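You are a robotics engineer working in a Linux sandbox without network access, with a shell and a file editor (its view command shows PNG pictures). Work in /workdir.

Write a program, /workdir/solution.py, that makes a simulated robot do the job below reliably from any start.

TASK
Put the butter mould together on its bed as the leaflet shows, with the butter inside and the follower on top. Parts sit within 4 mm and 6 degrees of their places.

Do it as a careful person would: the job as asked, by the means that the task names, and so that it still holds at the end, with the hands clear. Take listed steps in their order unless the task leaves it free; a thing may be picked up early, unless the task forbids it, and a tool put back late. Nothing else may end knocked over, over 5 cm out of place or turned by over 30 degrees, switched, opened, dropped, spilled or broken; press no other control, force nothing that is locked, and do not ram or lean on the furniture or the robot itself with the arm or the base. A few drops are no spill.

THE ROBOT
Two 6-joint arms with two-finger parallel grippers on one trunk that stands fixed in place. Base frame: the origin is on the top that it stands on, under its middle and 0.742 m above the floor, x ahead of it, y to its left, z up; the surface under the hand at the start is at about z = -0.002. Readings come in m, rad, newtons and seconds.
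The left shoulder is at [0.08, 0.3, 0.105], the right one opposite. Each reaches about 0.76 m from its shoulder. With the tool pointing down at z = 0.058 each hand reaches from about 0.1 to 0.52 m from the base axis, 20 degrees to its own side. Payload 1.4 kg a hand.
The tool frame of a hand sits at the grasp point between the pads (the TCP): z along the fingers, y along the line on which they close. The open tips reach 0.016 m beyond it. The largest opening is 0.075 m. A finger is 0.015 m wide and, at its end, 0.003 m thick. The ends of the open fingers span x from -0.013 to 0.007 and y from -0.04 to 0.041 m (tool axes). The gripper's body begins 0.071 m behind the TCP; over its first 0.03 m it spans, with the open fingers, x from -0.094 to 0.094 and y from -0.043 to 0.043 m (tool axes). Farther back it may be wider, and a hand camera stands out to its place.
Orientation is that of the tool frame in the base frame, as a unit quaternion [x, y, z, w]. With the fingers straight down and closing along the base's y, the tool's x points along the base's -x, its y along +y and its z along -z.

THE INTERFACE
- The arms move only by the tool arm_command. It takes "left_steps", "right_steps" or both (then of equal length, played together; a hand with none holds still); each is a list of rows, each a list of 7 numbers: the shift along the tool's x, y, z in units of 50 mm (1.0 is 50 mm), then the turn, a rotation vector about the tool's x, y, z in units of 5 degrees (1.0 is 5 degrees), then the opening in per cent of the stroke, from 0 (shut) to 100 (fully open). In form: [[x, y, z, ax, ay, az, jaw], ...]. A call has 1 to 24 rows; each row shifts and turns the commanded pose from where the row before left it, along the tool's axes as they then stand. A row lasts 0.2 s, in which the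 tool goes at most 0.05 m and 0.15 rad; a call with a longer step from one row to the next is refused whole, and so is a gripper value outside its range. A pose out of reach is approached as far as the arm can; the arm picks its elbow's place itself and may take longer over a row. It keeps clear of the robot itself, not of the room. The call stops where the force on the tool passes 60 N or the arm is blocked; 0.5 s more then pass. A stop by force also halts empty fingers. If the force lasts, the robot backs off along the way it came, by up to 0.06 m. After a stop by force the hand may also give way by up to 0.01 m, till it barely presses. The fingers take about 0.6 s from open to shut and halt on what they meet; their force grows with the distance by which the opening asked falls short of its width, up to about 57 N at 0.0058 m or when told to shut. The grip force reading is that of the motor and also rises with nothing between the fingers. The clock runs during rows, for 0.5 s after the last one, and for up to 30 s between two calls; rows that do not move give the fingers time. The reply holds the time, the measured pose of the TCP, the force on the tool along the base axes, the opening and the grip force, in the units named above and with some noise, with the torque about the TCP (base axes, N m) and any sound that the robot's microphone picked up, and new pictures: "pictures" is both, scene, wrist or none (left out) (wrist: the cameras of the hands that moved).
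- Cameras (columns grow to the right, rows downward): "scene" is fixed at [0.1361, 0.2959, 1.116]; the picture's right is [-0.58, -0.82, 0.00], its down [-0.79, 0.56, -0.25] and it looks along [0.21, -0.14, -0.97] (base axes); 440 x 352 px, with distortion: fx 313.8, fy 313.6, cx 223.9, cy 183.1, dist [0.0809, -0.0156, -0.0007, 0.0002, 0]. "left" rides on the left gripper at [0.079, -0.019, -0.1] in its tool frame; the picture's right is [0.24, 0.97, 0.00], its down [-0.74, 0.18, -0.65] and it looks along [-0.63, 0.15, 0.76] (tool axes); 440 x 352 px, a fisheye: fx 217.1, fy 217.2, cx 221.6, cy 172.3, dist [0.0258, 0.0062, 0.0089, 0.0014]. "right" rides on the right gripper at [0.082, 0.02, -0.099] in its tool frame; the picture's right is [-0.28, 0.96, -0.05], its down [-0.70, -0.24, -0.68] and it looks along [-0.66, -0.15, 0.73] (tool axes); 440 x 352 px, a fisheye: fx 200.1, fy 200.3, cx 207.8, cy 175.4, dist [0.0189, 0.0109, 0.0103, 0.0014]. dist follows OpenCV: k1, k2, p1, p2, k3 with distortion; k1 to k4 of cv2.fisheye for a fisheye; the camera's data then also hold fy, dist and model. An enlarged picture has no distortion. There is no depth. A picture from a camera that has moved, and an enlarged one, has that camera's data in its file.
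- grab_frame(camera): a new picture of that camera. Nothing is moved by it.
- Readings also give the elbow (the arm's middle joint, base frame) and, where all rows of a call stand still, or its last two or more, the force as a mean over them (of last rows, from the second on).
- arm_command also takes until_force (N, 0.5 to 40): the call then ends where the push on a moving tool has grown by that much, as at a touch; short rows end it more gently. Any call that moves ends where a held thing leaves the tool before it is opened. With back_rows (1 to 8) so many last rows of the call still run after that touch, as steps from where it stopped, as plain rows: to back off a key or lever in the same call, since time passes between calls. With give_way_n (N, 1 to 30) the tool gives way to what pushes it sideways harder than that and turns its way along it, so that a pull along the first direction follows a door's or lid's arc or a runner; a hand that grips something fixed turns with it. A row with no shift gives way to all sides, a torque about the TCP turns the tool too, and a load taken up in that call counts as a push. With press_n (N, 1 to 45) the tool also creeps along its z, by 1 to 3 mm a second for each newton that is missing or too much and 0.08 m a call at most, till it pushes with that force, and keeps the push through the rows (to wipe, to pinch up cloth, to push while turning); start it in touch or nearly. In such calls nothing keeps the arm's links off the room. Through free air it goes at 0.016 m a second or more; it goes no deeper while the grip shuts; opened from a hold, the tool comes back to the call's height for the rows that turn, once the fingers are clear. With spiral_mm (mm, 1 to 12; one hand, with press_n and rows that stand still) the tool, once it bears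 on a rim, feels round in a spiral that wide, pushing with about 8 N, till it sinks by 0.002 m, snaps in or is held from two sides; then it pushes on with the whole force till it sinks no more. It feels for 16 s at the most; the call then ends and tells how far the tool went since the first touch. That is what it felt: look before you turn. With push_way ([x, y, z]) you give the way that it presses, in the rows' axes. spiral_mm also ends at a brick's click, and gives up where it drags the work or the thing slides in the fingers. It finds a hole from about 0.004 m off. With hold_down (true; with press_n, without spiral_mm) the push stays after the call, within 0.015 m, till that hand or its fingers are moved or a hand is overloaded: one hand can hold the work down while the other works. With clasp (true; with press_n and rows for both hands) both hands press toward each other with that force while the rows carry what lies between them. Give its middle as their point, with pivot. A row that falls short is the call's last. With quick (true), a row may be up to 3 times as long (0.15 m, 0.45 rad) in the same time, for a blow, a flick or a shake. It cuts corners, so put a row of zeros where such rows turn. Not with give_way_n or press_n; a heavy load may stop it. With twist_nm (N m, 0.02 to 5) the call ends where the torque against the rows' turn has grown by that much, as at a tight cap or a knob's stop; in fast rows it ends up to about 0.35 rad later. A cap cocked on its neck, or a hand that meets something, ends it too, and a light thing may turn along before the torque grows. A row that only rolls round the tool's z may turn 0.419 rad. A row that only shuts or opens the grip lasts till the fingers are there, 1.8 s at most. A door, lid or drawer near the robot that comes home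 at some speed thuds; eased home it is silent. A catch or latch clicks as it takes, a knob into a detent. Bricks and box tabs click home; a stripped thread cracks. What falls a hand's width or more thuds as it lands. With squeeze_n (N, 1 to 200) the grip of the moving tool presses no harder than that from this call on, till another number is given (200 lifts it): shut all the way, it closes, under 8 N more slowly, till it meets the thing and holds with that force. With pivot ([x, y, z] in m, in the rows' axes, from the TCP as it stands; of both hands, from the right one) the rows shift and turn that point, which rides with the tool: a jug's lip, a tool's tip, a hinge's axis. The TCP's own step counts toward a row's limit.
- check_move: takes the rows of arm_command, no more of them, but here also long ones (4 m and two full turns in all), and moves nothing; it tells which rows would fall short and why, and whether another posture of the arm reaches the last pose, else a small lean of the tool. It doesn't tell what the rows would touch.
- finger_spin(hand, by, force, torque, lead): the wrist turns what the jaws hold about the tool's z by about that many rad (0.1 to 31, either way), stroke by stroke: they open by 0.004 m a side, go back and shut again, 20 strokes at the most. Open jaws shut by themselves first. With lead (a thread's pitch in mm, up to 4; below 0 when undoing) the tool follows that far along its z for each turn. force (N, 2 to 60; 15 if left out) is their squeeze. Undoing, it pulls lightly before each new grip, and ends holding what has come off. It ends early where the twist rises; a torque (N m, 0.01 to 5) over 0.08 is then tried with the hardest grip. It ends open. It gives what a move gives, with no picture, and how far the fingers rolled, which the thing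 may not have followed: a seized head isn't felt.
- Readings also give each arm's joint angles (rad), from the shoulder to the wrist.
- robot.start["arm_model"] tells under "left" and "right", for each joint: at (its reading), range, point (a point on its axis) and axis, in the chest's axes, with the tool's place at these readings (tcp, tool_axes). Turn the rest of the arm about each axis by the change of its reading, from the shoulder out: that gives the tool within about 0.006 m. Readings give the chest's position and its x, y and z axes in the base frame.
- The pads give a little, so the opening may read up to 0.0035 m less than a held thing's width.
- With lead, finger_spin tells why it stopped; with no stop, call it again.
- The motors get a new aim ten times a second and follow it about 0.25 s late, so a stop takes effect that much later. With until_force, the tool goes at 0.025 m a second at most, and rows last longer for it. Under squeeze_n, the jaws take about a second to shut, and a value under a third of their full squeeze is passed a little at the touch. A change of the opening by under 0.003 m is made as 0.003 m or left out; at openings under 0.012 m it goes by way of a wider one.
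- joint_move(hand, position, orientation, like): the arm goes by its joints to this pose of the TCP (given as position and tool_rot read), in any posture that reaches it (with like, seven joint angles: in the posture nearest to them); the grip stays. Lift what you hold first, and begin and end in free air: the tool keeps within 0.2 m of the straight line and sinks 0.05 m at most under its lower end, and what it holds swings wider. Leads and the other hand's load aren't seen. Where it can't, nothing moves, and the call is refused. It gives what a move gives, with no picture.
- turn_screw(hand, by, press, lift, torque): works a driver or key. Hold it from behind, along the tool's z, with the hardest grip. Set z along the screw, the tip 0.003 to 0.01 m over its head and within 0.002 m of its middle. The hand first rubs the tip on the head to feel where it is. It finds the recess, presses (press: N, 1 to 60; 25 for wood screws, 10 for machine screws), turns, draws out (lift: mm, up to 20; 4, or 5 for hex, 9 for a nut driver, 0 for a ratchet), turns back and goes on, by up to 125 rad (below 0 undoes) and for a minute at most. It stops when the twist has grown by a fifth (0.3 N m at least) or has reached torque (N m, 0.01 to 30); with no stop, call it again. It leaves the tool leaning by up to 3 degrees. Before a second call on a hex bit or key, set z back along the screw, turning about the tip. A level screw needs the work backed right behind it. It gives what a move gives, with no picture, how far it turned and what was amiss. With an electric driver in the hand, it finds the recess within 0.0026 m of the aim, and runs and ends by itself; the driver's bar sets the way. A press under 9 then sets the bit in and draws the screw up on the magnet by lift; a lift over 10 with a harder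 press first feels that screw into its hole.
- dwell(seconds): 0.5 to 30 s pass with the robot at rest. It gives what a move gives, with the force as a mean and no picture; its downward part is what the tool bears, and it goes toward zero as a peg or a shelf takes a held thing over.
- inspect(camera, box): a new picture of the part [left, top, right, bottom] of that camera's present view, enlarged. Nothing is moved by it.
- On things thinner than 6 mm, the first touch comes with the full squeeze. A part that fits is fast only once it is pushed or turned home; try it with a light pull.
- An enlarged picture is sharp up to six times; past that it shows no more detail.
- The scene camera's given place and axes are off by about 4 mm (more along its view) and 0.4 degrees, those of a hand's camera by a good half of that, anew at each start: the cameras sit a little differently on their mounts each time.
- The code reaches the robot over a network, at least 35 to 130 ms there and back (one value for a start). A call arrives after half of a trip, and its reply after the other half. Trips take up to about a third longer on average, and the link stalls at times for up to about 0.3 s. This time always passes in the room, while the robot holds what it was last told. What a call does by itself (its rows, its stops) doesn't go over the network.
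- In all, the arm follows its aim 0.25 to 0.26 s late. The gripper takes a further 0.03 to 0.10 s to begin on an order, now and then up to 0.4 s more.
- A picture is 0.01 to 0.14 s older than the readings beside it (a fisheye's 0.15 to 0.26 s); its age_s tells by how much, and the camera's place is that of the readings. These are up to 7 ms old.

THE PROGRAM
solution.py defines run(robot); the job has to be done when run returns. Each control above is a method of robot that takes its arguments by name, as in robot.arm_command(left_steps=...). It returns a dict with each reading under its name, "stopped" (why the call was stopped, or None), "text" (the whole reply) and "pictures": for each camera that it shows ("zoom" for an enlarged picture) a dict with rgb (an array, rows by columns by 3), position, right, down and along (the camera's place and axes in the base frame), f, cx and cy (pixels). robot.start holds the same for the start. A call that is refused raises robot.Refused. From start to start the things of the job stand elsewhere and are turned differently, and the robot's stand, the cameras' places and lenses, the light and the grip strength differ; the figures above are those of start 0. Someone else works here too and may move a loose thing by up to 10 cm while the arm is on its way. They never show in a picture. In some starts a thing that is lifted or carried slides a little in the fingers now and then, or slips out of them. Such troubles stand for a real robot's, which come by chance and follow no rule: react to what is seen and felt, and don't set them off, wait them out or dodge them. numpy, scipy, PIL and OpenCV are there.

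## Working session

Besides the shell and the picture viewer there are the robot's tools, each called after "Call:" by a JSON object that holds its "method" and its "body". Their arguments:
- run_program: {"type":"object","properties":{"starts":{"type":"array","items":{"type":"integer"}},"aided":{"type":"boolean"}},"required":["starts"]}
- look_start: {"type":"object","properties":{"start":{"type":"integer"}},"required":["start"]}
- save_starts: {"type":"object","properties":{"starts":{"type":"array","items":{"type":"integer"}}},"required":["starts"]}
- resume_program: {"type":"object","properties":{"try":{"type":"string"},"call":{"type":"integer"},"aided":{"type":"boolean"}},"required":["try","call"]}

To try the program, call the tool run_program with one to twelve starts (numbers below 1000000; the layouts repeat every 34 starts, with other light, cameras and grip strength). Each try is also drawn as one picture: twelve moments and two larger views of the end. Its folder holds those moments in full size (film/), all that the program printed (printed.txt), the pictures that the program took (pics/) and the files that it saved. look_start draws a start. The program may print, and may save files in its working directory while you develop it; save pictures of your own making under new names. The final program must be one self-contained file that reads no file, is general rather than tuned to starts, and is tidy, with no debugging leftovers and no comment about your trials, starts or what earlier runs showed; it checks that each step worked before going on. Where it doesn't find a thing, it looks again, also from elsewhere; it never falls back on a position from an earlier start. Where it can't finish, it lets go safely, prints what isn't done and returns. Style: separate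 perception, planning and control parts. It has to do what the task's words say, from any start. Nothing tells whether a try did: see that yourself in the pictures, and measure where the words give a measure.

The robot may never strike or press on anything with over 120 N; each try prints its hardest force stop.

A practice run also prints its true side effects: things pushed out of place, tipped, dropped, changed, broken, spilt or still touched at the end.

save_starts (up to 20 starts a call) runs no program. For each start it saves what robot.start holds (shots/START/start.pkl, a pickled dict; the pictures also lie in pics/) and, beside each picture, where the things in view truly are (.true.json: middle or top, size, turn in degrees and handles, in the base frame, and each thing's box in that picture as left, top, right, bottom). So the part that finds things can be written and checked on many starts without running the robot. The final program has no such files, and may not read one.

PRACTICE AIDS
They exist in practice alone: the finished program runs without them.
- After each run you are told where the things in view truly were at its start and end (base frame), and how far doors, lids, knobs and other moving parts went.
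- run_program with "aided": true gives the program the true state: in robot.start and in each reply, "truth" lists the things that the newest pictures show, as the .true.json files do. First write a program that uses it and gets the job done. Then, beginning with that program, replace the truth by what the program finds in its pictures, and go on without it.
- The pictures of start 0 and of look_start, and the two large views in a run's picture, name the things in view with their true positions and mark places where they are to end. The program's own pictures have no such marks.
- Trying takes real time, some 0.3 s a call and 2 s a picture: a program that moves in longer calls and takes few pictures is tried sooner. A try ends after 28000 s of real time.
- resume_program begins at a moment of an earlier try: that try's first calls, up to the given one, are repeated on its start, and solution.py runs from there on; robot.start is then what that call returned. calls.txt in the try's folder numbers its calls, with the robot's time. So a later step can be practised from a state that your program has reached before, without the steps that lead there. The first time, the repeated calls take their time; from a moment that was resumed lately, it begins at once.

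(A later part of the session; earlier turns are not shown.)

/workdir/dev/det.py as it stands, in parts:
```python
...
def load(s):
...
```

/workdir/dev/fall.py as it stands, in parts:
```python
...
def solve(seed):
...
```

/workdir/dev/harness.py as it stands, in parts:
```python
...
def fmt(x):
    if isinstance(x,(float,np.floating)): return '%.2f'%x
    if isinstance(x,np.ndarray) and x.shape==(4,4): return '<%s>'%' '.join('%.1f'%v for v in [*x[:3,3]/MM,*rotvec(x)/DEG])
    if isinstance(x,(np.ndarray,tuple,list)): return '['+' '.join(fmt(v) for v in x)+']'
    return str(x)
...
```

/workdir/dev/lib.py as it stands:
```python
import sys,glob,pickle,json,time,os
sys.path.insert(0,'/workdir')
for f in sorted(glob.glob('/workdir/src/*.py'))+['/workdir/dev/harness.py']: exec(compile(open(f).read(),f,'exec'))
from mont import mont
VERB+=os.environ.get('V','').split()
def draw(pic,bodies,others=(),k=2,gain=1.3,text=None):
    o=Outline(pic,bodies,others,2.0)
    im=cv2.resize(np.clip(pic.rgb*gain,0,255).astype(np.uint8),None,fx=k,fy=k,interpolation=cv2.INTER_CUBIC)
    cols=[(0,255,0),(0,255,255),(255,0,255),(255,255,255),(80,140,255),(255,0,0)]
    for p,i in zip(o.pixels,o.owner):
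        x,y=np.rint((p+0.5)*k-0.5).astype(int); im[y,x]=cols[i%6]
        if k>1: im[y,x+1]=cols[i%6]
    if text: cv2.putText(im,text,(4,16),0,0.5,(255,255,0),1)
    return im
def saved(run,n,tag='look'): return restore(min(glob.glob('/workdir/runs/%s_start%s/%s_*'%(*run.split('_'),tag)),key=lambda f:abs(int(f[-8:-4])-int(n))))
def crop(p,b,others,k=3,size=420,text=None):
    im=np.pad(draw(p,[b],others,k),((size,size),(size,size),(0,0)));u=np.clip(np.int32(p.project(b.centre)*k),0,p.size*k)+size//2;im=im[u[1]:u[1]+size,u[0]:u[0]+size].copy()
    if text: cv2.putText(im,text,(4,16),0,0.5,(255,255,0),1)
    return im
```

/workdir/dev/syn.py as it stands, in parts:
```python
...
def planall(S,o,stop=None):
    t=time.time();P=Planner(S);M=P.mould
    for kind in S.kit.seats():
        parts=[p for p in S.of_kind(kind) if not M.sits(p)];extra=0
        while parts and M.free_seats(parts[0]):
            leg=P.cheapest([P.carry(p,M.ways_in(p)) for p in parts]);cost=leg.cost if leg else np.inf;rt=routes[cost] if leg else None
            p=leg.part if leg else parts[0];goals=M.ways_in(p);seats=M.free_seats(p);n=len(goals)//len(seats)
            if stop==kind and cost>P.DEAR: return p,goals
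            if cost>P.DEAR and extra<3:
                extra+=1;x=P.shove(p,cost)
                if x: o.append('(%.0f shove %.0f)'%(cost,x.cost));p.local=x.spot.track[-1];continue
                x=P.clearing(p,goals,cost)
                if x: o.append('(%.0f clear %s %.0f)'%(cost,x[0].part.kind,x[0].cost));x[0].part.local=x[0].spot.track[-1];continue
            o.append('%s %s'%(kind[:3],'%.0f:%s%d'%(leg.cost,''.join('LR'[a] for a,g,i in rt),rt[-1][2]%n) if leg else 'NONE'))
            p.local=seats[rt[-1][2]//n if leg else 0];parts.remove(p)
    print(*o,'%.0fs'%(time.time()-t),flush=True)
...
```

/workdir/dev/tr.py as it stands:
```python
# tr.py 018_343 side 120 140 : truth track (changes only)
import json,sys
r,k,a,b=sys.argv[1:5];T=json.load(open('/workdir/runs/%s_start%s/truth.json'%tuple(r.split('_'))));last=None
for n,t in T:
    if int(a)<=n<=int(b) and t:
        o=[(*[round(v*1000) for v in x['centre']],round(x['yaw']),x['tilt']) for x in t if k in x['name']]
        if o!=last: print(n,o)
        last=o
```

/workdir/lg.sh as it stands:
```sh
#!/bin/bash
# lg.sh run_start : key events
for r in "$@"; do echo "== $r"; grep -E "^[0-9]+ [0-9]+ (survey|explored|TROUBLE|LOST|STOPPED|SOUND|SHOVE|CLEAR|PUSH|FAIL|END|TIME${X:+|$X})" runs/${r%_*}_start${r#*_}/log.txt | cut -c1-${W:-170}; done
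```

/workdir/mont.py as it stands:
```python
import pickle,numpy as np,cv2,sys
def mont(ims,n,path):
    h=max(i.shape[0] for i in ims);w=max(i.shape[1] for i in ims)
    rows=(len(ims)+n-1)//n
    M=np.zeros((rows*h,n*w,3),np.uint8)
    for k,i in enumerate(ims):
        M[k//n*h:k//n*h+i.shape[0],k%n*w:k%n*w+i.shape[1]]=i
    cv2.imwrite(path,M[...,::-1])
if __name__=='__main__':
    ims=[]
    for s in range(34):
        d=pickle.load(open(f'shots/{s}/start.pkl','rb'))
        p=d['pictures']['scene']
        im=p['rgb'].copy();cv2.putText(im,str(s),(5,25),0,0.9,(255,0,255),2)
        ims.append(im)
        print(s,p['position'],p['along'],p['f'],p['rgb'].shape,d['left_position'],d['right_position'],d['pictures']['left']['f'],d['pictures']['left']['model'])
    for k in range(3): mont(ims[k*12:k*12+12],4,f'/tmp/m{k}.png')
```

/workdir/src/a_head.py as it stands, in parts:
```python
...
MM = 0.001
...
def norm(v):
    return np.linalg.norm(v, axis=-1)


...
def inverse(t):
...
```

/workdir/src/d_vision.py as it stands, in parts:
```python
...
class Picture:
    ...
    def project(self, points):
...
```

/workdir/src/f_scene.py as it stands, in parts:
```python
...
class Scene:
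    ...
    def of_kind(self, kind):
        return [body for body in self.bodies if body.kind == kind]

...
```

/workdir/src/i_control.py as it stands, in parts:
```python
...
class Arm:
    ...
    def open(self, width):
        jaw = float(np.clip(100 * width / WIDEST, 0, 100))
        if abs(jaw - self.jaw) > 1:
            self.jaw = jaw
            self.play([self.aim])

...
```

```bash
cd /workdir && export OMP_NUM_THREADS=1 OPENBLAS_NUM_THREADS=1 && sed -i "s/rt=routes\[cost\] if leg else None/rt=routes.get(cost,[(0,0,0)]) if leg else None/" dev/syn.py; X="LEG|BRING|DROP" W=170 ./lg.sh 025_343 | head -24; awk '$1>=396 && $1<=416' runs/025_start343/log.txt | cut -c1-200 | grep -v lookout | tail -22
```

```text
== 025_343
43 81 survey [] 1.05
43 82 LEG side left 0.04 <-0.4 0.0 54.2 179.3 0.0 15.7> <462.6 99.2 0.1 0.3 -0.0 -97.8> <241.7 146.6 9.4 -0.0 -0.0 -104.5>
69 128 BRING False 0.02 <-0.6 0.2 54.3 179.3 -0.7 15.7> <241.7 146.6 9.4 -0.0 -0.0 -104.5>
70 133 DROP side <323.8 127.7 141.1 13.5 -17.8 -102.3>
74 136 TROUBLE dev drop
75 137 LOST side <329.9 123.0 150.1 14.1 -20.5 -102.0>
108 167 explored []
108 167 LEG side left 1.72 <24.4 0.0 54.1 177.3 0.0 31.3> <514.3 92.2 -0.1 -0.0 0.4 -97.7> <241.7 146.6 9.4 -0.0 -0.0 -104.5>
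134 200 BRING False 0.54 <23.9 0.3 52.0 177.2 0.0 31.1> <316.9 127.2 9.4 0.0 0.0 75.5>
148 226 TROUBLE the left hand is held up
155 234 BRING False 0.58 <24.0 0.2 51.5 -177.1 0.1 -31.2> <241.7 146.6 9.4 -0.0 -0.0 -104.5>
199 290 LEG side right 12.02 <4.7 -10.0 34.6 -89.0 -15.7 15.7> <322.3 130.7 26.1 -64.6 75.6 -75.7> <258.5 -84.6 93.7 -59.7 46.8 -26.9>
230 325 BRING True 9.32 <6.0 -8.7 34.4 -88.8 -15.6 15.9> <359.6 -38.8 117.3 -32.9 15.7 -60.9>
260 377 BRING False 3.20 <-63.5 -0.4 56.1 -0.2 150.0 0.1> <200.0 -160.0 -5.3 0.0 0.0 -15.0>
290 418 LEG side right 0.49 <-4.9 0.0 52.6 0.0 150.0 0.0> <199.5 -159.9 -5.0 -0.1 0.1 -15.1> <317.7 127.0 9.4 0.0 0.0 75.5>
312 444 BRING False 0.20 <-5.0 0.3 51.0 -0.2 150.0 -1.1> <317.7 127.0 9.4 0.0 0.0 75.5>
403 552 LEG end left 0.17 <-3.7 0.0 50.2 0.0 160.0 0.0> <397.3 50.0 -1.0 -4.1 5.4 -97.0> <295.1 196.2 18.9 0.0 0.0 -14.5>
416 568 TROUBLE the left hand is held up
426 580 LEG end left 1.24 <-3.7 0.0 50.2 0.0 160.0 -0.0> <408.8 164.4 -0.6 -8.5 8.6 -98.0> <264.6 78.3 18.9 0.0 0.0 -14.5>
438 595 TROUBLE the left hand is held up
449 608 LEG end right 1.73 <-3.5 0.0 49.5 173.9 0.0 -46.6> <388.4 50.5 0.6 -12.0 13.3 -97.2> <264.4 77.4 18.9 0.0 0.0 165.5>
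475 632 BRING False 0.73 <-3.1 0.6 43.1 173.1 -0.5 -46.6> <264.4 77.4 18.9 0.0 0.0 165.5>
476 634 DROP end <386.8 50.0 121.1 -3.3 4.8 -109.2>
399 549 steer [0.41 3.22 3.33 0.93 -0.34 0.27] [0.72 3.29 3.33 0.92 -0.33 0.25]
399 549 glide [0.41 3.22 3.33 0.93 -0.34 0.27] [0.72 3.29 3.33 0.92 -0.33 0.25] [0.00 -0.10 -0.50]
403 552 marks bed:0.41/1179 sid:0.63/989 hol:0.66/558 end:0.52/343 end:0.47/223 but:0.70/71 fol:0.42/118
403 552 look side  4 0.56 1284 0.81 0.87 all 0.54 body [0.03 -0.68 -0.43 0.02 -0.12 0.09] hand [0.03 0.39 0.30 -0.11 -0.06 -0.01]
403 552 face [479.62 272.35 415.47 255.18]
403 552 released side [[[-0.04 -0.70 -0.43] 0.15]]
403 552 route end 0.90 8 1 [[0 8 1]]
403 552 route end 0.17 8 1 [[0 8 1]]
403 552 LEG end left 0.17 <-3.7 0.0 50.2 0.0 160.0 0.0> <397.3 50.0 -1.0 -4.1 5.4 -97.0> <295.1 196.2 18.9 0.0 0.0 -14.5>
403 552 travel right [1.53 0.07 0.97 1.36 0.39 0.37]
404 555 swept right 11 [-1.79 -0.22 1.27 -0.03 0.08 -0.02]
406 557 travel left [-0.54 0.63 1.10 1.37 0.35 1.13]
407 561 swept left 23 [0.63 0.78 -4.66 -0.24 -0.23 -0.69]
410 563 marks hol:0.70/394 bed:0.46/382 sid:0.60/461 bar:0.67/353 end:0.44/107 sid:0.52/119 pin:0.44/26
410 563 look end  3 0.71 306 0.89 0.91 all 0.61 body [0.65 -9.40 1.02 -10.01 -0.35 -0.74] hand [0.89 1.49 0.09 -0.16 -0.09 -0.18]
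412 565 steer [-9.01 4.11 1.16 1.22 1.85 -0.08] [-6.00 4.11 1.16 1.22 1.50 -0.08]
413 566 steer [-10.61 6.11 -2.14 1.38 2.62 0.09] [-6.00 6.00 -0.98 1.50 1.50 0.01]
414 566 steer [-8.31 3.31 2.16 0.87 1.71 -0.09] [-6.00 6.00 1.18 1.50 1.50 -0.07]
415 567 steer [-9.61 4.61 0.16 1.07 2.05 -0.01] [-6.00 6.00 1.33 1.50 1.50 -0.09]
416 568 steer [-9.11 4.81 0.26 1.07 2.05 -0.01] [-6.00 6.00 1.59 1.50 1.50 -0.10]
416 568 glide [-9.11 4.81 0.26 1.07 2.05 -0.01] [-6.00 6.00 1.59 1.50 1.50 -0.10] [0.60 -1.30 -0.80]
416 568 TROUBLE the left hand is held up
```

```bash
cd /workdir && export OMP_NUM_THREADS=1 OPENBLAS_NUM_THREADS=1 && cat dev/det2.py | cut -c1-260; ls runs/025_start345/survey_* | tr '\n' ' ' | sed 's/runs.025_start345.//g'; python dev/tr.py 025_345 side 60 500 | head; awk '$1>=60 && $1<=140' runs/025_start345/log.txt | grep -E "net|found|LOST|DROP|explored" | cut -c1-200
```

```text
# det2.py run[:n] ... : re-runs a saved survey, compares with truth
exec(open('/workdir/dev/lib.py').read())
NAMES={'long mould side':'side','short mould end':'end','tie bar':'bar','brass pin':'pin','butter pat':'butter','knobbed follower':'follower','pin holder':'block'}
ims=[]
for a in sys.argv[1:]:
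    r,_,n=a.partition(':');d='runs/%s_start%s/'%tuple(r.split('_'))
    f=min(glob.glob(d+'survey_*'),key=lambda f:abs(int(f[-8:-4])-int(n or 0)));n=int(f[-8:-4]);S,P=restore(f)
    S.random=np.random.default_rng(int(os.environ.get('SEED',0)))
    if S.bed: S.region=np.exp(-((((S.cells-S.bed.local[:2,3])@S.bed.local[:2,:2]-(0,.04))/(.55,.36))**4).sum(-1))
    old=list(S.bodies);t=time.time();S.survey(P);t=time.time()-t
    T=[x for m,tt in json.load(open(d+'truth.json')) if n-25<=m<=n and tt for x in tt];o=[]
    for b in S.bodies:
        if b not in old and b.kind in Kit.MASSES and (old or b.kind in S.LOOSE):
            e=min([norm(np.array(x['centre'])-b.centre) for x in T if NAMES.get(x['name'])==b.kind],default=-1);o.append('%s %.0f'%(b.kind[:3],e*1000))
            if old or e>0.012: ims+=[crop(p,b,S.bodies,2,300,a) for p in P[:3]]
    print(a,'%.0fs'%t,*o,'MISSING' if S.missing() else '',*S.missing(),flush=True)
if ims: mont(ims,6,'/tmp/a.png')
survey_0043.pkl survey_0102.pkl survey_0131.pkl survey_0159.pkl survey_0204.pkl survey_0229.pkl survey_0255.pkl survey_0376.pkl survey_0402.pkl survey_0430.pkl survey_0457.pkl survey_0485.pkl survey_0595.pkl survey_0963.pkl survey_1220.pkl survey_1527.pkl survey_1805.pkl survey_1912.pkl survey_2059.pkl survey_2085.pkl survey_2115.pkl survey_2147.pkl survey_2175.pkl survey_2207.pkl survey_2230.pkl survey_2259.pkl survey_2279.pkl survey_2305.pkl survey_2330.pkl 60 [(500, -30, 30, -84, 0), (551, -25, 30, -84, 0)]
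65 [(499, -27, 60, -84, 4), (551, -25, 30, -84, 0)]
70 [(472, -36, 201, -61, 16), (551, -25, 30, -84, 0)]
71 [(451, -24, 38, -72, 47), (550, -25, 30, -84, 0)]
277 [(451, -24, 38, -72, 47), (551, -25, 30, -84, 0)]
279 [(451, -24, 38, -72, 47), (551, -24, 66, -84, 0)]
286 [(451, -24, 38, -72, 47), (306, -43, 84, -96, 35)]
287 [(451, -24, 38, -72, 47), (251, -35, 69, -87, 14)]
292 [(451, -24, 38, -72, 47), (248, -36, 69, -87, 14)]
293 [(451, -24, 38, -72, 47), (248, -36, 52, -87, 14)]
70 135 DROP side <469.5 -44.6 170.7 -8.9 -13.5 -61.1>
75 140 LOST side <479.7 -53.4 201.3 -9.2 -19.7 -61.7>
102 163 net side 2.34[826.24 -618.86 31.20] 2.20[810.97 -576.18 33.41] 2.17[818.46 -590.38 30.15] 2.15[839.82 -613.74 27.72]
102 166 explored [side]
131 193 net side 1.38[802.24 -2.71 31.32] 1.38[786.13 37.12 34.79] 1.28[811.91 -150.95 30.49] 1.27[803.88 10.98 27.77]
131 196 explored [side]
```

```bash
cd /workdir && export OMP_NUM_THREADS=1 OPENBLAS_NUM_THREADS=1 && cat > dev/lostv.py <<'EOF'
# lostv.py run:n:name ... : crops of saved survey round the true place of a lost thing
exec(open('/workdir/dev/lib.py').read())
ims=[]
for a in sys.argv[1:]:
    r,n,k=a.split(':');S,P=saved(r,n,'survey');old=[b for b in S.lost if b.kind==k][-1]
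    T=[x for m,tt in json.load(open('runs/%s_start%s/truth.json'%tuple(r.split('_')))) if int(n)-25<=m<=int(n) and tt for x in tt if k in x['name'] and 'holder' not in x['name']]
    T=[x for x in T if all(norm(b.centre-x['centre'])>.012 for b in S.of_kind(k))];c=np.array(T[-1]['centre']);print(a,fmt(c/MM),T[-1]['yaw'],T[-1]['tilt'],'lost at',fmt(old.centre/MM))
    for p in P[:3]:
        z=int(np.clip(1500/(p.focal[0]/norm(p.eye-c)),1,3));im=np.pad(draw(p,[b for b in S.bodies if b.kind!='leaflet'],S.bodies,z),((400,400),(400,400),(0,0)));u=np.clip(np.int32(p.project(c)*z),0,p.size*z)+200;ims.append(im[u[1]:u[1]+400,u[0]:u[0]+400])
mont(ims,3,'/tmp/a.png')
EOF
python dev/lostv.py 025_345:102:side 025_345:2059:follower; ls runs/025_start347/survey_* | tr '\n' ' ' | sed 's/runs.025_start347.//g'
```

```text
025_345:102:side [451.00 -24.00 38.00] -72.0 47 lost at [473.14 -43.56 232.46]
025_345:2059:follower [286.00 -6.00 99.00] -30.0 0 lost at [276.85 -15.49 217.46]
survey_0043.pkl survey_0102.pkl survey_0398.pkl survey_0699.pkl survey_0957.pkl survey_1121.pkl survey_1226.pkl survey_1252.pkl survey_1276.pkl survey_1307.pkl survey_1336.pkl survey_1366.pkl survey_1394.pkl survey_1437.pkl survey_1459.pkl survey_1481.pkl survey_1503.pkl survey_1525.pkl survey_1547.pkl survey_1569.pkl survey_1608.pkl survey_1633.pkl survey_1656.pkl survey_1682.pkl survey_1709.pkl survey_1745.pkl survey_1768.pkl survey_1793.pkl survey_1815.pkl survey_1838.pkl survey_1861.pkl survey_1882.pkl survey_1906.pkl survey_1932.pkl survey_1954.pkl survey_1978.pkl 
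```

View /tmp/a.png

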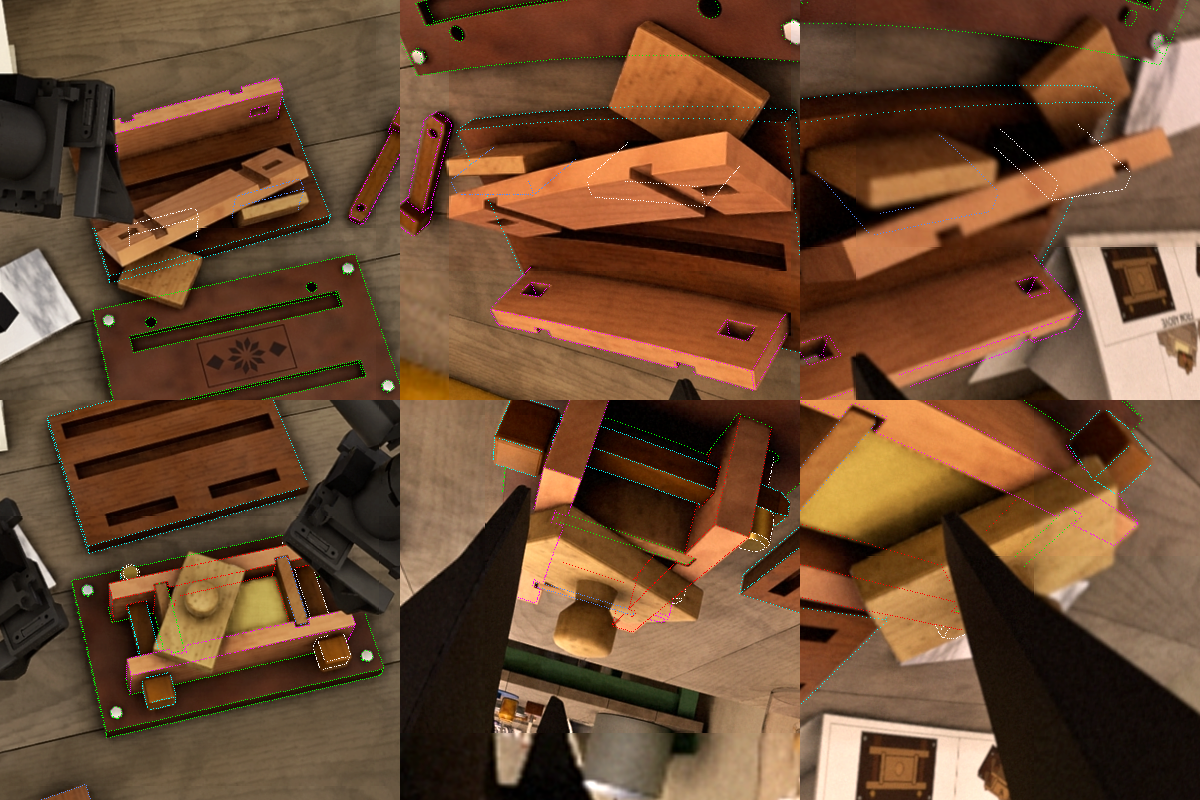

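```bash
cd /workdir && export OMP_NUM_THREADS=1 OPENBLAS_NUM_THREADS=1 && V="net found seek ev" python dev/det2.py 025_345:2059 2>&1 | cut -c1-200 | head -30;  V="net found seek ev" python dev/det2.py 025_347:1437 025_347:1608 2>&1 | cut -c1-200 | head -30; X="LEG|DROP" ./lg.sh 025_347 | awk '$1>1080' | head -20 | cut -c1-120; grep -n "TINTS\b.*=\|TINT_SPREADS.*=" -A4 src/[a-d]*.py | head -20
```

```text
net follower 2.11[281.46 -4.85 101.67] 1.62[825.66 -607.00 29.13] 1.61[820.13 -640.15 20.83] 1.46[817.02 -659.33 23.16]
ev 0.40 199 0.24 1.00
ev 0.31 217 0.33 0.92
ev 0.43 215 0.47 0.65
seek follower 0.36 626 -0.23 [281.04 -4.93 101.89]
ev 0.18 177 0.47 1.00
ev 0.24 44 0.28 0.57
ev 0.00 0 0.00 0.00
seek follower 0.19 214 -0.45 [814.75 -650.47 25.27]
025_345:2059 6s MISSING follower
net follower 1.76[398.95 686.30 16.75] 1.63[365.33 686.70 17.40] 1.45[443.37 686.92 16.10] 1.44[298.78 685.66 17.93]
ev 0.29 145 0.44 1.00
ev 0.20 203 0.38 1.00
ev 0.04 168 0.26 1.00
seek follower 0.16 502 -0.67 [399.98 687.91 15.25]
ev 0.30 147 0.53 1.00
ev 0.16 175 0.34 1.00
ev 0.02 160 0.23 1.00
seek follower 0.15 480 -0.58 [448.38 687.35 15.50]
ev 0.27 143 0.45 1.00
ev 0.18 211 0.38 1.00
ev 0.06 170 0.28 1.00
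seek follower 0.15 512 -0.69 [399.56 685.47 16.77]
ev 0.60 17 -0.19 0.07
ev 0.00 0 0.00 0.00
ev 0.00 0 0.00 0.00
seek follower 0.60 15 -0.01 [299.03 -27.48 82.10]
025_347:1437 4s MISSING follower
net follower 2.02[247.97 -760.39 15.35] 1.93[281.51 -760.72 15.25] 1.85[220.14 -760.72 14.67] 1.72[188.98 -759.98 14.15]
ev 0.00 0 0.00 0.00
ev 0.33 126 0.46 1.00
ev 0.16 179 0.29 1.00
seek follower 0.22 294 -0.30 [242.92 -761.24 12.25]
ev 0.00 0 0.00 0.00
ev 0.26 124 0.30 1.00
ev 0.16 173 0.33 1.00
seek follower 0.18 297 -0.57 [286.27 -760.62 13.89]
ev 0.00 0 0.00 0.00
ev 0.26 101 0.15 1.00
ev 0.16 192 0.33 1.00
== 025_347
1088 1398 DROP butter <383.7 12.1 168.0 -19.1 2.4 109.8>
1092 1402 TROUBLE dev drop
1093 1403 LOST butter <393.0 3.0 186.1 -24.7 3.0 108.9>
1121 1426 explored []
1121 1426 LEG butter left 2.08 <-3.7 0.0 45.1 0.0 160.0 -0.0> <480.1 73.0 10.5 -0.3 -0.0 -3.6> <301.9 -28.6 47.6 0.0 0.0
1174 1497 LEG follower left 0.25 <1.6 -0.9 50.5 -41.5 -155.1 -7.3> <181.4 226.2 -7.8 0.9 0.1 43.5> <301.5 -28.6 59.0 0.0
1191 1520 DROP follower <313.7 43.6 154.3 -13.0 -3.7 91.0>
1195 1524 TROUBLE dev drop
1196 1524 LOST follower <315.2 41.5 156.0 -13.2 -3.7 91.1>
1226 1548 explored [follower]
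1252 1576 explored [follower]
1276 1601 explored [follower]
1307 1632 explored [follower]
1336 1659 explored [follower]
1366 1687 explored [follower]
1394 1714 explored []
1394 1716 LEG follower left 9.40 <6.8 0.0 2.3 0.0 -50.0 0.0> <406.6 683.9 43.4 0.9 -179.2 -2.4> <475.9 -54.5 149.2 -10.9
1401 1732 TROUBLE the follower is not where it was
1413 1746 LOST follower <406.6 683.9 43.4 0.9 -179.2 -2.4>
src/b_shapes.py:8:TINTS, TINT_SPREADS = np.array([       # counted from the table's tint
src/b_shapes.py-9-    [(0.0, 0.0, 0.0), (0.3, 0.055, 0.028)], [(-0.5, 0.3, 0.16), (0.33, 0.2, 0.09)],
src/b_shapes.py-10-    [(-0.15, 0.53, 0.03), (0.4, 0.2, 0.1)], [(-0.55, 0.55, 0.19), (0.4, 0.27, 0.12)],
src/b_shapes.py-11-    [(-0.35, 0.7, -0.07), (0.45, 0.35, 0.1)], [(0.35, 0.44, -0.16), (0.25, 0.2, 0.07)],
src/b_shapes.py-12-    [(0.0, 0.46, 0.04), (0.35, 0.16, 0.09)], [(0.5, -0.1, -0.03), (0.2, 0.12, 0.06)],
```

```bash
cd /workdir && export OMP_NUM_THREADS=1 OPENBLAS_NUM_THREADS=1 && python dev/lostv.py 025_347:1226:follower 025_347:1252:follower;  V="net found seek" python dev/det2.py 025_347:1226 025_347:1252 025_347:1276 2>&1 | cut -c1-200 | head -30
```

```text
025_347:1226:follower [326.00 50.00 96.00] -89.0 0 lost at [310.48 44.10 180.48]
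025_347:1252:follower [326.00 50.00 96.00] -89.0 0 lost at [310.48 44.10 180.48]
net follower 1.69[326.45 47.26 93.16] 1.49[-109.63 179.18 20.15] 1.24[-88.90 180.80 16.61] 1.19[-91.92 136.75 17.41]
seek follower 0.47 790 -0.54 [326.76 49.04 93.61]
seek follower 0.16 344 -0.60 [-110.08 178.80 20.16]
seek follower 0.18 323 -0.60 [-93.53 178.70 19.53]
seek follower 0.16 334 -0.60 [-93.27 139.54 20.42]
seek follower 0.16 341 -0.60 [-88.15 -158.59 12.60]
seek follower 0.19 341 -0.57 [-93.29 228.13 7.71]
seek follower 0.22 419 -0.85 [303.25 -26.13 80.89]
025_347:1226 5s MISSING follower
net follower 1.65[327.22 49.36 92.54] 1.27[840.98 -714.03 18.95] 1.24[842.50 -689.45 13.86] 1.21[821.62 -671.42 18.34]
seek follower 0.46 668 -0.15 [327.22 48.94 93.93]
seek follower 0.19 50 -0.30 [841.87 -714.04 19.54]
seek follower 0.16 57 -0.30 [842.07 -688.74 13.12]
seek follower 0.19 53 -0.30 [856.05 -734.31 18.24]
seek follower 0.20 40 -0.30 [830.92 -729.02 18.83]
seek follower 0.18 51 -0.28 [806.44 -686.48 22.51]
seek follower 0.23 68 -0.09 [786.04 -647.32 21.37]
seek follower 0.21 449 -0.90 [301.65 -32.47 79.02]
025_347:1252 5s MISSING follower
net follower 1.44[853.51 -720.08 13.10] 1.43[738.46 41.16 15.20] 1.41[828.53 -685.03 21.90] 1.33[807.65 -661.37 23.05]
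seek follower 0.21 56 -0.30 [853.96 -717.03 11.14]
seek follower 0.24 68 -0.30 [829.82 -683.62 21.44]
seek follower 0.19 65 -0.30 [810.10 -660.37 23.38]
seek follower 0.20 58 -0.30 [860.18 -724.26 16.10]
seek follower 0.20 62 -0.30 [784.86 -664.44 27.46]
seek follower 0.22 64 -0.30 [843.25 -707.27 17.31]
seek follower 0.15 398 -0.60 [302.29 46.35 179.39]
seek follower 0.19 338 -0.74 [300.58 -30.18 80.02]
025_347:1276 5s MISSING follower
```

View /tmp/a.png

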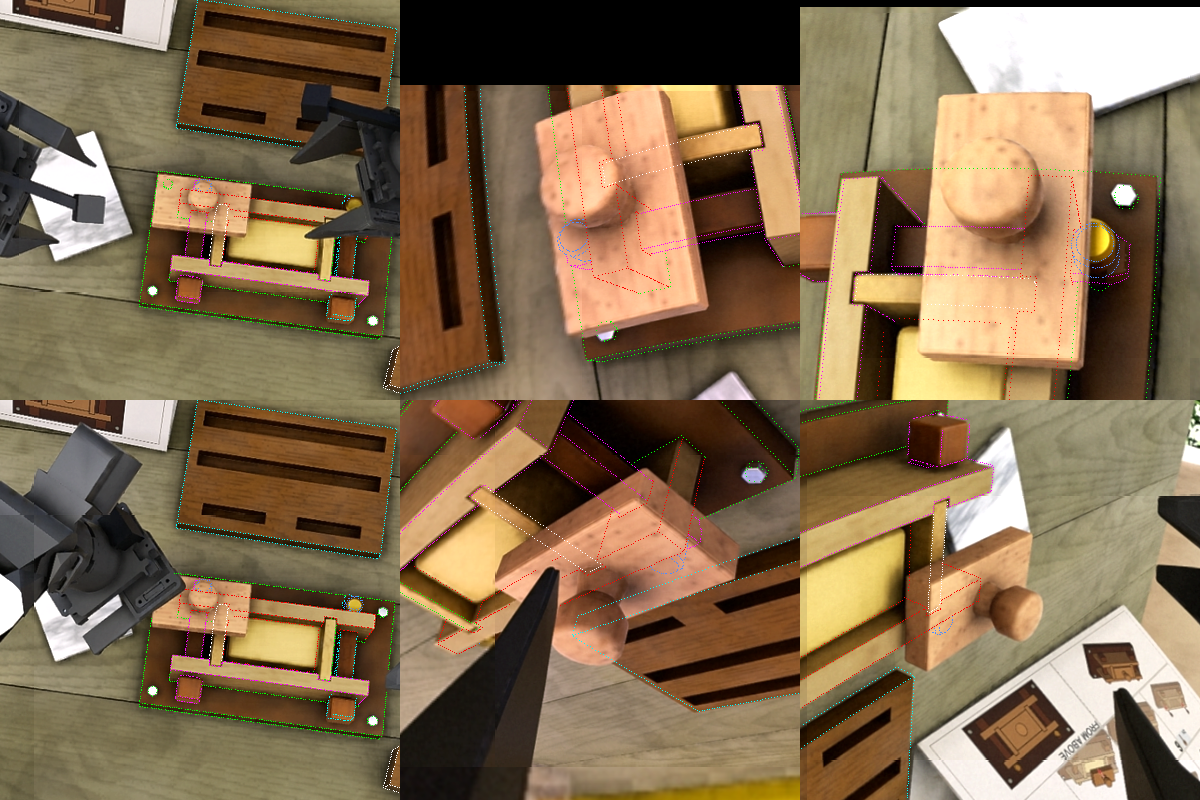

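```bash
cd /workdir && awk '$1>=1825 && $1<=2030' runs/025_start345/log.txt | grep -vE " (steer|lookout|marks|route|travel|swept|net|glide) " | cut -c1-190 | head -60; grep -h "STOPPED" runs/0*/log.txt | cut -d' ' -f4- | cut -c1-200 | sort | uniq -c
```

```text
1825 2512 look butter held 4 0.40 432 0.86 0.99 all 0.46 body [0.97 1.10 -1.32 0.49 -2.45 0.20] hand [-0.66 0.04 0.12 -0.02 -0.10 0.00]
1825 2512 BRING False 4.43 <-1.0 -1.1 45.0 -0.5 -177.2 0.7> <50.0 -100.0 -5.9 0.0 0.0 15.0>
1830 2527 look butter held 4 0.46 342 0.82 0.99 all 0.56 body [0.31 -2.03 -1.90 -2.22 0.01 -0.39] hand [-0.77 -0.79 -1.01 0.09 -0.02 -0.13]
1835 2534 look butter held 3 0.52 330 0.82 0.99 all 0.57 body [-0.08 -0.80 -0.01 -0.78 0.20 -0.43] hand [-0.41 -0.27 -0.11 -0.05 0.05 -0.23]
1837 2539 ease 1 2 [-0.58 1.03 -1.40 0.08 0.08 0.20] [-0.87 0.85 -1.01 0.25 0.27 0.11] [0.30 0.20 -3.60]
1840 2543 ease 2 2 [-0.05 0.93 -0.31 0.45 -0.10 0.07] [-1.81 2.59 -2.85 0.50 0.28 0.23] [0.30 0.40 -3.90]
1844 2548 look butter held 3 0.53 326 0.80 0.99 all 0.57 body [0.47 -0.15 -0.11 -0.21 -0.78 -0.05] hand [0.07 -0.55 -0.09 0.03 0.11 -0.13]
1844 2548 placed butter True [-0.20 -3.57 1.62] 1.05
1850 2554 look butter  4 0.71 463 0.96 1.00 all 0.68 body [1.08 1.67 -1.98 0.86 0.29 1.38] hand [0.07 1.12 1.78 -0.26 -0.19 0.20]
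1850 2554 released butter []
1850 2555 LEG butter left 1.83 <3.7 0.0 47.6 177.3 0.0 -31.3> <51.7 -101.9 -6.3 0.0 -0.2 16.2> <286.7 -36.1 52.8 0.0 0.0 92.4>
1858 2569 look butter  3 0.70 338 0.72 1.00 all 0.69 body [-0.86 -0.07 -0.14 0.10 0.78 0.03] hand [0.06 -0.58 0.86 0.16 0.03 0.05]
1862 2573 look butter  3 0.69 315 0.69 1.00 all 0.68 body [-0.08 0.22 -0.09 0.07 -0.19 -0.05] hand [1.47 0.03 -0.20 0.00 0.08 -0.14]
1865 2578 shut 51.80 4.60
1868 2583 look butter held 2 0.57 277 0.78 0.99 all 0.56 body [-2.68 0.85 -11.06 0.53 2.42 -1.18] hand [0.20 0.15 -0.04 -0.02 0.01 -0.00]
1868 2583 BRING False 1.03 <4.2 0.3 55.7 177.3 1.4 -27.0> <286.7 -36.1 44.7 0.0 0.0 92.4>
1869 2586 STOPPED stopped in row 2 (left hand): the held thing left the tool; the commanded pose is now the measured one
1869 2586 TROUBLE stopped in row 2 (left hand): the held thing left the tool; the commanded pose is now the measured one
1873 2589 marks
1873 2589 look butter held 3 0.08 330 0.10 0.90 all 0.08 body [2.20 -0.30 -5.17 -0.42 3.01 0.21] hand [-0.00 -0.00 0.00 0.00 0.00 0.00]
1874 2591 BRING False 0.92 <4.2 0.3 55.7 177.3 1.4 -27.0> <286.7 -36.1 40.6 0.0 0.0 92.4>
1879 2598 look butter held 4 0.15 521 -0.18 0.84 all 0.51 body [-3.75 3.39 13.87 1.56 -2.69 0.79] hand [-0.64 -1.69 -0.28 -0.24 -0.01 0.27]
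1879 2598 TROUBLE the butter is not where it was
1880 2600 LOST butter <287.2 -42.6 103.9 -2.3 0.7 91.8>
1912 2628 found butter 1.88
1912 2628 explored []
1912 2628 LEG butter right 2.50 <-2.4 0.0 51.2 0.0 170.0 -0.0> <54.9 -97.2 -6.5 -2.3 0.9 14.4> <286.7 -36.1 48.7 0.0 0.0 92.4>
1919 2643 look butter  4 0.62 507 0.96 1.00 all 0.54 body [0.57 0.62 0.56 2.15 -1.35 -0.05] hand [-0.52 -0.60 0.23 0.14 -0.25 0.12]
1926 2648 look butter  4 0.66 507 0.97 1.00 all 0.60 body [-0.34 -0.28 -0.34 -0.22 -0.00 0.01] hand [0.02 0.05 0.39 0.05 0.01 0.06]
1930 2654 shut 50.80 7.60
1935 2659 look butter held 4 0.44 445 0.94 0.99 all 0.42 body [1.93 -1.36 -1.29 -0.13 -2.80 -0.00] hand [0.21 0.03 -0.60 -0.10 0.00 -0.15]
1935 2659 BRING False 1.33 <-2.6 1.4 53.2 -0.0 172.7 0.4> <286.7 -36.1 44.7 0.0 0.0 92.4>
1940 2671 look butter held 4 0.45 489 0.93 0.99 all 0.53 body [-0.50 0.14 0.23 0.30 0.50 0.30] hand [-0.80 0.50 0.08 0.08 0.01 -0.08]
1950 2684 look butter held 4 0.42 490 0.94 0.99 all 0.53 body [0.12 -0.06 -0.12 -0.18 -0.10 0.04] hand [-0.27 0.34 -0.14 0.04 0.04 -0.19]
1952 2688 ease 1 2 [0.39 -1.66 -0.46 -0.15 0.11 -0.23] [1.49 -0.98 -1.27 -0.08 0.11 -0.18] [0.70 0.30 -2.50]
1953 2690 ease 2 2 [0.11 0.15 -0.86 0.02 -0.08 0.00] [1.52 -0.93 -1.57 -0.07 0.08 -0.18] [0.20 0.40 -3.30]
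1954 2691 ease 1 3 [0.71 0.17 1.69 0.01 -0.10 0.01] [1.90 -0.84 -0.68 -0.07 0.03 -0.18] [0.60 0.40 -3.60]
1955 2693 ease 2 3 [-0.19 -0.21 -0.86 -0.07 -0.03 0.02] [1.83 -0.91 -0.98 -0.09 0.02 -0.17] [1.40 -0.60 -3.10]
1958 2697 ease 3 3 [0.32 0.02 -2.11 -0.08 -0.05 0.03] [2.19 -0.20 -1.62 -0.02 -0.02 -0.12] [-0.80 -0.70 -4.20]
1963 2702 look butter held 4 0.45 276 0.88 0.95 all 0.48 body [2.70 2.02 -2.13 1.16 -1.49 1.36] hand [0.51 -0.60 0.29 0.06 -0.06 0.08]
1963 2702 placed butter True [1.34 2.77 -0.26] 2.42
1969 2711 look butter  4 0.43 279 -0.50 0.87 all 0.52 body [-2.88 2.28 -0.39 0.05 2.50 -0.68] hand [-0.17 0.68 0.41 -0.07 -0.03 -0.05]
1969 2711 TROUBLE the butter is not where it was
1979 2726 look butter  4 0.57 300 0.58 1.00 all 0.58 body [-2.18 -1.23 -4.00 -4.20 0.45 -0.23] hand [0.54 -0.29 0.12 -0.01 0.08 0.02]
1979 2727 PUSH butter -4.07 left 0.86
1983 2735 shut 0.00 41.00
1988 2741 look butter  4 0.56 239 0.58 0.72 all 0.53 body [0.53 0.30 1.06 2.10 -2.52 1.32] hand [-0.41 0.30 0.02 0.03 -0.06 -0.05]
1994 2748 ease 1 1 [0.03 0.41 -1.27 0.11 0.03 0.11] [-0.01 0.05 -1.50 0.04 -0.08 0.02] [0.50 -1.20 0.90]
1995 2750 ease 1 1 [-0.16 -0.16 -0.32 0.01 -0.11 0.01] [-0.06 -0.01 -1.61 0.05 -0.12 0.02] [-0.10 0.90 0.40]
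2002 2757 look butter  4 0.57 240 0.58 0.71 all 0.53 body [0.43 1.10 -5.30 2.40 -2.60 1.39] hand [1.25 0.10 0.13 0.03 -0.05 0.27]
2002 2757 pushed [0.55 1.05 -2.58 2.51 -2.59 1.39]
2002 2757 LEG follower right 0.77 <-0.0 2.4 53.2 122.0 122.0 -10.7> <136.6 23.4 -6.3 0.4 -0.3 -100.9> <286.3 -36.1 64.9 0.0 0.0 92.4>
2010 2773 look follower  3 0.39 798 0.84 1.00 all 0.51 body [0.33 0.00 0.45 -0.08 -0.15 0.29] hand [0.83 0.45 0.20 -0.05 -0.08 0.02]
2016 2780 look follower  3 0.39 791 0.82 1.00 all 0.51 body [-0.10 0.13 0.26 0.02 0.06 -0.04] hand [-0.52 -0.11 0.39 -0.09 -0.04 -0.09]
2019 2785 shut 28.90 59.20
2023 2790 look follower held 3 0.51 654 0.82 0.97 all 0.56 body [0.03 -0.63 -0.13 -0.67 -0.17 0.13] hand [0.15 -0.32 0.07 0.03 -0.04 0.03]
2023 2790 BRING False 0.90 <0.3 2.7 52.6 122.7 122.4 -9.9> <287.1 -36.1 64.9 0.0 0.0 92.4>
2024 2798 DROP follower <276.9 -12.4 187.5 0.9 -16.9 143.2>
2028 2802 shut 0.00 46.00
2028 2802 TROUBLE dev drop
      1 stopped in row 1 (left hand): the held thing left the tool; the commanded pose is now the measured one
      1 stopped in row 1 (right hand): the held thing left the tool; the commanded pose is now the measured one
      1 stopped in row 13 (right hand): the held thing left the tool; the commanded pose is now the measured one
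      1 stopped in row 18 (left hand): the arm was blocked; the commanded pose is now the measured one
      1 stopped in row 2 (left hand): the held thing left the tool; the commanded pose is now the measured one
      1 stopped in row 4 (left hand): the held thing left the tool; the commanded pose is now the measured one
      1 stopped in row 7 (right hand): the arm was blocked (upper arm on something outside); the commanded pose is now the measured one
      1 stopped in row 8 (left hand): the held thing left the tool; the commanded pose is now the measured one
      1 stopped in row 9 (left hand): the held thing left the tool; the commanded pose is now the measured one
```

```bash
cd /workdir && X="LEG|BRING|DROP|placed|released" W=150 ./lg.sh 025_347 | awk '$1<480'; awk '$1>=404 && $1<=414' runs/025_start347/log.txt | grep -vE " (lookout|marks|route|net) " | cut -c1-170 | head -30
```

```text
43 85 survey [] 0.95
43 85 LEG side right 0.85 <5.9 0.0 47.2 169.1 0.0 -61.6> <512.6 -27.2 -2.5 0.3 -0.1 -91.3> <266.5 -28.7 6.0 0.0 0.0 -89.8>
66 131 BRING False 0.34 <7.1 -0.6 47.8 -169.1 0.4 61.7> <266.5 -28.7 6.0 0.0 0.0 -89.8>
67 135 DROP side <451.0 -10.3 138.4 5.3 -1.1 -98.1>
71 139 TROUBLE dev drop
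73 141 LOST side <456.5 -7.3 148.7 7.8 -1.3 -98.0>
102 169 explored []
102 170 LEG side right 2.76 <30.4 0.0 46.0 163.1 0.0 -76.1> <560.1 -28.1 -2.4 0.2 -0.1 -91.2> <266.5 -28.7 6.0 0.0 0.0 -89.8>
130 205 BRING False 0.91 <31.3 -0.6 43.9 162.6 -0.4 -75.8> <267.2 -28.7 6.0 0.0 0.0 -89.8>
167 254 placed side True [-1.96 0.63 3.94] 2.53
182 273 TROUBLE the right hand is held up
188 279 BRING False 0.98 <26.3 -0.4 68.4 162.1 -0.5 -77.3> <266.5 -28.7 6.0 0.0 0.0 -89.8>
224 324 placed side True [-0.51 0.31 0.70] 0.67
230 331 released side [[[-0.37 0.20 0.05] 0.23]]
230 332 LEG side left 16.94 <-72.8 10.0 31.3 87.8 23.5 23.5> <443.5 34.4 21.0 82.9 -84.6 -59.6> <268.9 -69.0 129.6 24.4 3.5 8.3>
259 367 BRING True 7.56 <-87.6 13.3 31.0 87.8 23.8 23.5> <300.6 150.4 80.1 57.2 21.1 16.2>
290 417 BRING False 0.35 <-2.5 0.6 49.7 0.3 170.2 0.1> <336.5 -28.4 6.0 0.0 0.0 90.2>
333 478 placed side True [0.54 0.23 0.08] 0.50
339 484 released side [[[0.53 0.20 -0.20] 0.07]]
339 485 LEG end right 0.38 <3.7 0.0 46.0 177.3 0.0 -31.3> <452.8 -78.0 -2.8 0.5 -0.2 -92.7> <301.7 26.0 14.5 -0.0 -0.0 -179.8>
359 505 BRING False 0.13 <3.6 -0.5 43.0 -176.9 0.4 31.4> <301.7 26.0 14.5 -0.0 -0.0 -179.8>
360 510 DROP end <395.8 -25.5 107.4 7.1 3.7 -129.5>
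364 514 TROUBLE dev drop
366 515 LOST end <396.8 -25.3 109.3 7.8 3.6 -129.6>
398 542 explored []
398 544 LEG end left 1.24 <2.7 -0.0 45.3 0.0 150.0 -0.0> <460.9 24.4 -4.2 -6.3 5.4 -91.6> <302.1 -83.1 14.5 0.0 0.0 0.2>
411 561 TROUBLE the left hand is held up
414 565 STOPPED stopped in row 18 (left hand): the arm was blocked; the commanded pose is now the measured one
419 573 LEG end left 3.51 <1.7 -0.0 44.3 0.0 140.0 -0.0> <449.7 25.6 -0.9 -11.3 13.2 -90.1> <301.7 26.0 14.5 0.0 0.0 0.2>
420 576 TROUBLE a pose was out of reach
434 592 LEG end left 1.94 <2.7 0.0 45.3 0.0 150.0 0.0> <443.6 25.5 4.0 -6.8 7.1 -91.1> <301.7 26.0 14.5 0.0 0.0 0.2>
456 615 BRING False 0.40 <2.6 -0.3 44.3 0.0 149.3 -0.1> <301.7 26.7 14.5 0.0 0.0 0.2>
405 555 look end  4 0.69 333 0.59 0.90 all 0.60 body [-0.53 -7.70 0.76 -8.86 0.76 0.06] hand [-9.33 -4.56 -14.36 -1.77 -0.93 1.45]
407 557 steer [-32.62 17.10 -3.35 4.10 8.17 0.17] [-6.00 6.00 -3.35 1.50 1.50 0.17]
408 558 steer [-24.22 10.30 0.55 2.71 5.89 -0.49] [-6.00 6.00 -2.80 1.50 1.50 -0.32]
409 559 steer [-32.32 16.00 -0.55 3.78 8.05 0.32] [-6.00 6.00 -3.35 1.50 1.50 0.01]
410 560 steer [-26.22 10.90 1.55 2.91 6.29 -0.28] [-6.00 6.00 -1.81 1.50 1.50 -0.27]
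411 561 steer [-32.32 16.70 -2.85 3.86 8.28 0.25] [-6.00 6.00 -4.66 1.50 1.50 -0.02]
411 561 glide [-32.32 16.70 -2.85 3.86 8.28 0.25] [-6.00 6.00 -4.66 1.50 1.50 -0.02] [1.30 -0.60 0.50]
411 561 TROUBLE the left hand is held up
412 562 steer [-12.00 3.90 -7.90 1.61 2.85 -0.52] [-6.00 3.90 -7.90 1.50 1.50 -0.52]
413 562 steer [-0.10 -0.40 -0.30 -0.03 -0.20 -0.17] [-0.03 -0.14 -0.10 -0.01 -0.07 -0.06]
413 562 travel left [-1.02 0.41 1.48 0.80 -0.55 1.00]
414 565 STOPPED stopped in row 18 (left hand): the arm was blocked; the commanded pose is now the measured one
414 566 travel right [-0.31 -0.05 1.39 1.07 -0.98 -1.37]
```

```bash
cd /workdir && export OMP_NUM_THREADS=1 OPENBLAS_NUM_THREADS=1; awk '$1>=366 && $1<=460' runs/025_start347/log.txt | grep -E " (look|travel|swept|TEXT|follow) " | cut -c1-230 | head -30; cat > dev/gp.py <<'EOF'
# gp.py RUN n : leave-one-out residuals of the arm calibration
exec(open('/workdir/dev/lib.py').read())
job=saved(sys.argv[1],sys.argv[2],'ck')
for h,l in job.hands.limbs.items():
    C=l.calibration;a=C.inverse@C.values;i=0;o=[]
    for k,r in enumerate(C.rows):
        s=slice(i,i+len(r));i+=len(r);chi=a[s]@np.linalg.solve(C.inverse[s,s],a[s]);o.append('%.0f'%chi+(fmt(C.seen[k][0]) if chi>60 else ''))
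    print(h,*o)
EOF
python dev/gp.py 025_347 500
```

```text
366 516 travel right [-0.04 0.44 1.37 1.44 -0.66 1.02]
367 519 swept right 18 [1.26 0.51 -0.95 -0.33 -0.55 -1.15]
368 520 travel left [-0.38 -0.11 1.85 0.99 0.26 1.69]
369 523 swept left 18 [0.19 -0.29 -2.11 -0.28 0.01 -0.04]
398 544 travel right [-0.41 -0.03 1.59 1.38 -0.74 0.90]
399 550 swept right 6 [0.67 0.22 1.57 0.36 -0.15 0.33]
400 551 travel left [-0.44 0.90 0.71 1.42 0.54 1.09]
401 553 swept left 8 [0.76 3.23 -2.68 -0.60 -0.23 0.36]
405 555 look end  4 0.69 333 0.59 0.90 all 0.60 body [-0.53 -7.70 0.76 -8.86 0.76 0.06] hand [-9.33 -4.56 -14.36 -1.77 -0.93 1.45]
413 562 travel left [-1.02 0.41 1.48 0.80 -0.55 1.00]
414 566 travel right [-0.31 -0.05 1.39 1.07 -0.98 -1.37]
415 569 swept right 22 [2.61 1.89 1.53 -0.36 0.30 0.83]
419 571 look end  4 0.24 286 0.58 0.78 all 0.51 body [-0.30 -3.95 0.42 0.72 0.70 1.20] hand [1.98 3.04 -4.04 -0.58 -0.44 -0.40]
419 574 travel left [-0.37 0.98 0.63 1.50 0.72 1.10]
420 576 TEXT time: 397.8 | left_position: [0.4334, -0.0763, 0.1684] | left_tool_rot: [0.711, 0.608, 0.278, 0.218] | left_wrist_force: [0.1, 1.7, -1.2] | left_torque: [-0.02, -0.02, 0.01] | left_grip_width: 0.0333 | left_finger_for
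422 577 travel left [-0.37 0.52 1.19 0.85 0.14 -1.42]
424 581 swept left 24 [3.08 -0.35 -0.29 -0.17 -0.35 0.46]
425 582 travel right [0.13 0.39 1.83 0.18 -0.94 1.63]
426 586 swept right 23 [1.71 2.91 -2.00 -0.29 -0.13 -0.35]
430 588 look end  4 0.23 439 0.44 0.94 all 0.52 body [0.25 0.37 -0.17 0.52 -0.08 -0.41] hand [-0.97 -2.51 -0.32 0.50 -0.05 -0.02]
434 590 look end  4 0.41 384 0.88 0.97 all 0.52 body [0.15 -7.19 3.13 6.73 -0.84 -0.64] hand [-0.74 0.70 -0.97 -0.10 -0.09 -0.05]
434 593 travel right [-0.26 -0.15 2.29 0.60 -1.09 1.87]
435 595 swept right 8 [-0.42 1.89 1.58 -0.05 -0.43 -0.75]
436 596 travel left [-0.46 0.85 0.77 1.42 0.53 1.07]
437 600 swept left 20 [1.43 1.17 -3.15 -0.28 -0.10 -0.33]
441 602 look end  4 0.63 320 0.59 0.91 all 0.58 body [0.29 12.13 -5.15 9.46 -0.19 -0.19] hand [-0.22 -0.75 0.23 -0.09 0.09 0.02]
448 607 look end  4 0.56 289 0.96 0.89 all 0.58 body [0.14 -0.36 -0.10 -0.57 -0.12 -0.09] hand [-1.71 -1.19 0.35 -0.03 0.07 -0.08]
456 614 look end held 4 0.68 303 0.93 0.89 all 0.60 body [-0.54 -0.32 -0.10 0.12 0.81 0.13] hand [-0.79 -0.51 0.32 -0.01 -0.02 0.14]
456 615 travel left [-0.88 -0.07 1.95 0.69 -0.32 -0.86]
457 620 swept left 19 [-0.20 -0.46 1.18 -0.10 0.05 0.06]
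left 5 44 41 6 4 19 4 6 4 2 1 1 1 50 27 2 4 2 3 1 4 0 9 5
right 2 2 2 1 4 19 1 2 8 0 3 2 3 2 1 1 2 2 2 2 0 1 5 1 1 2 2 1 2 2 3 2 1 1
```

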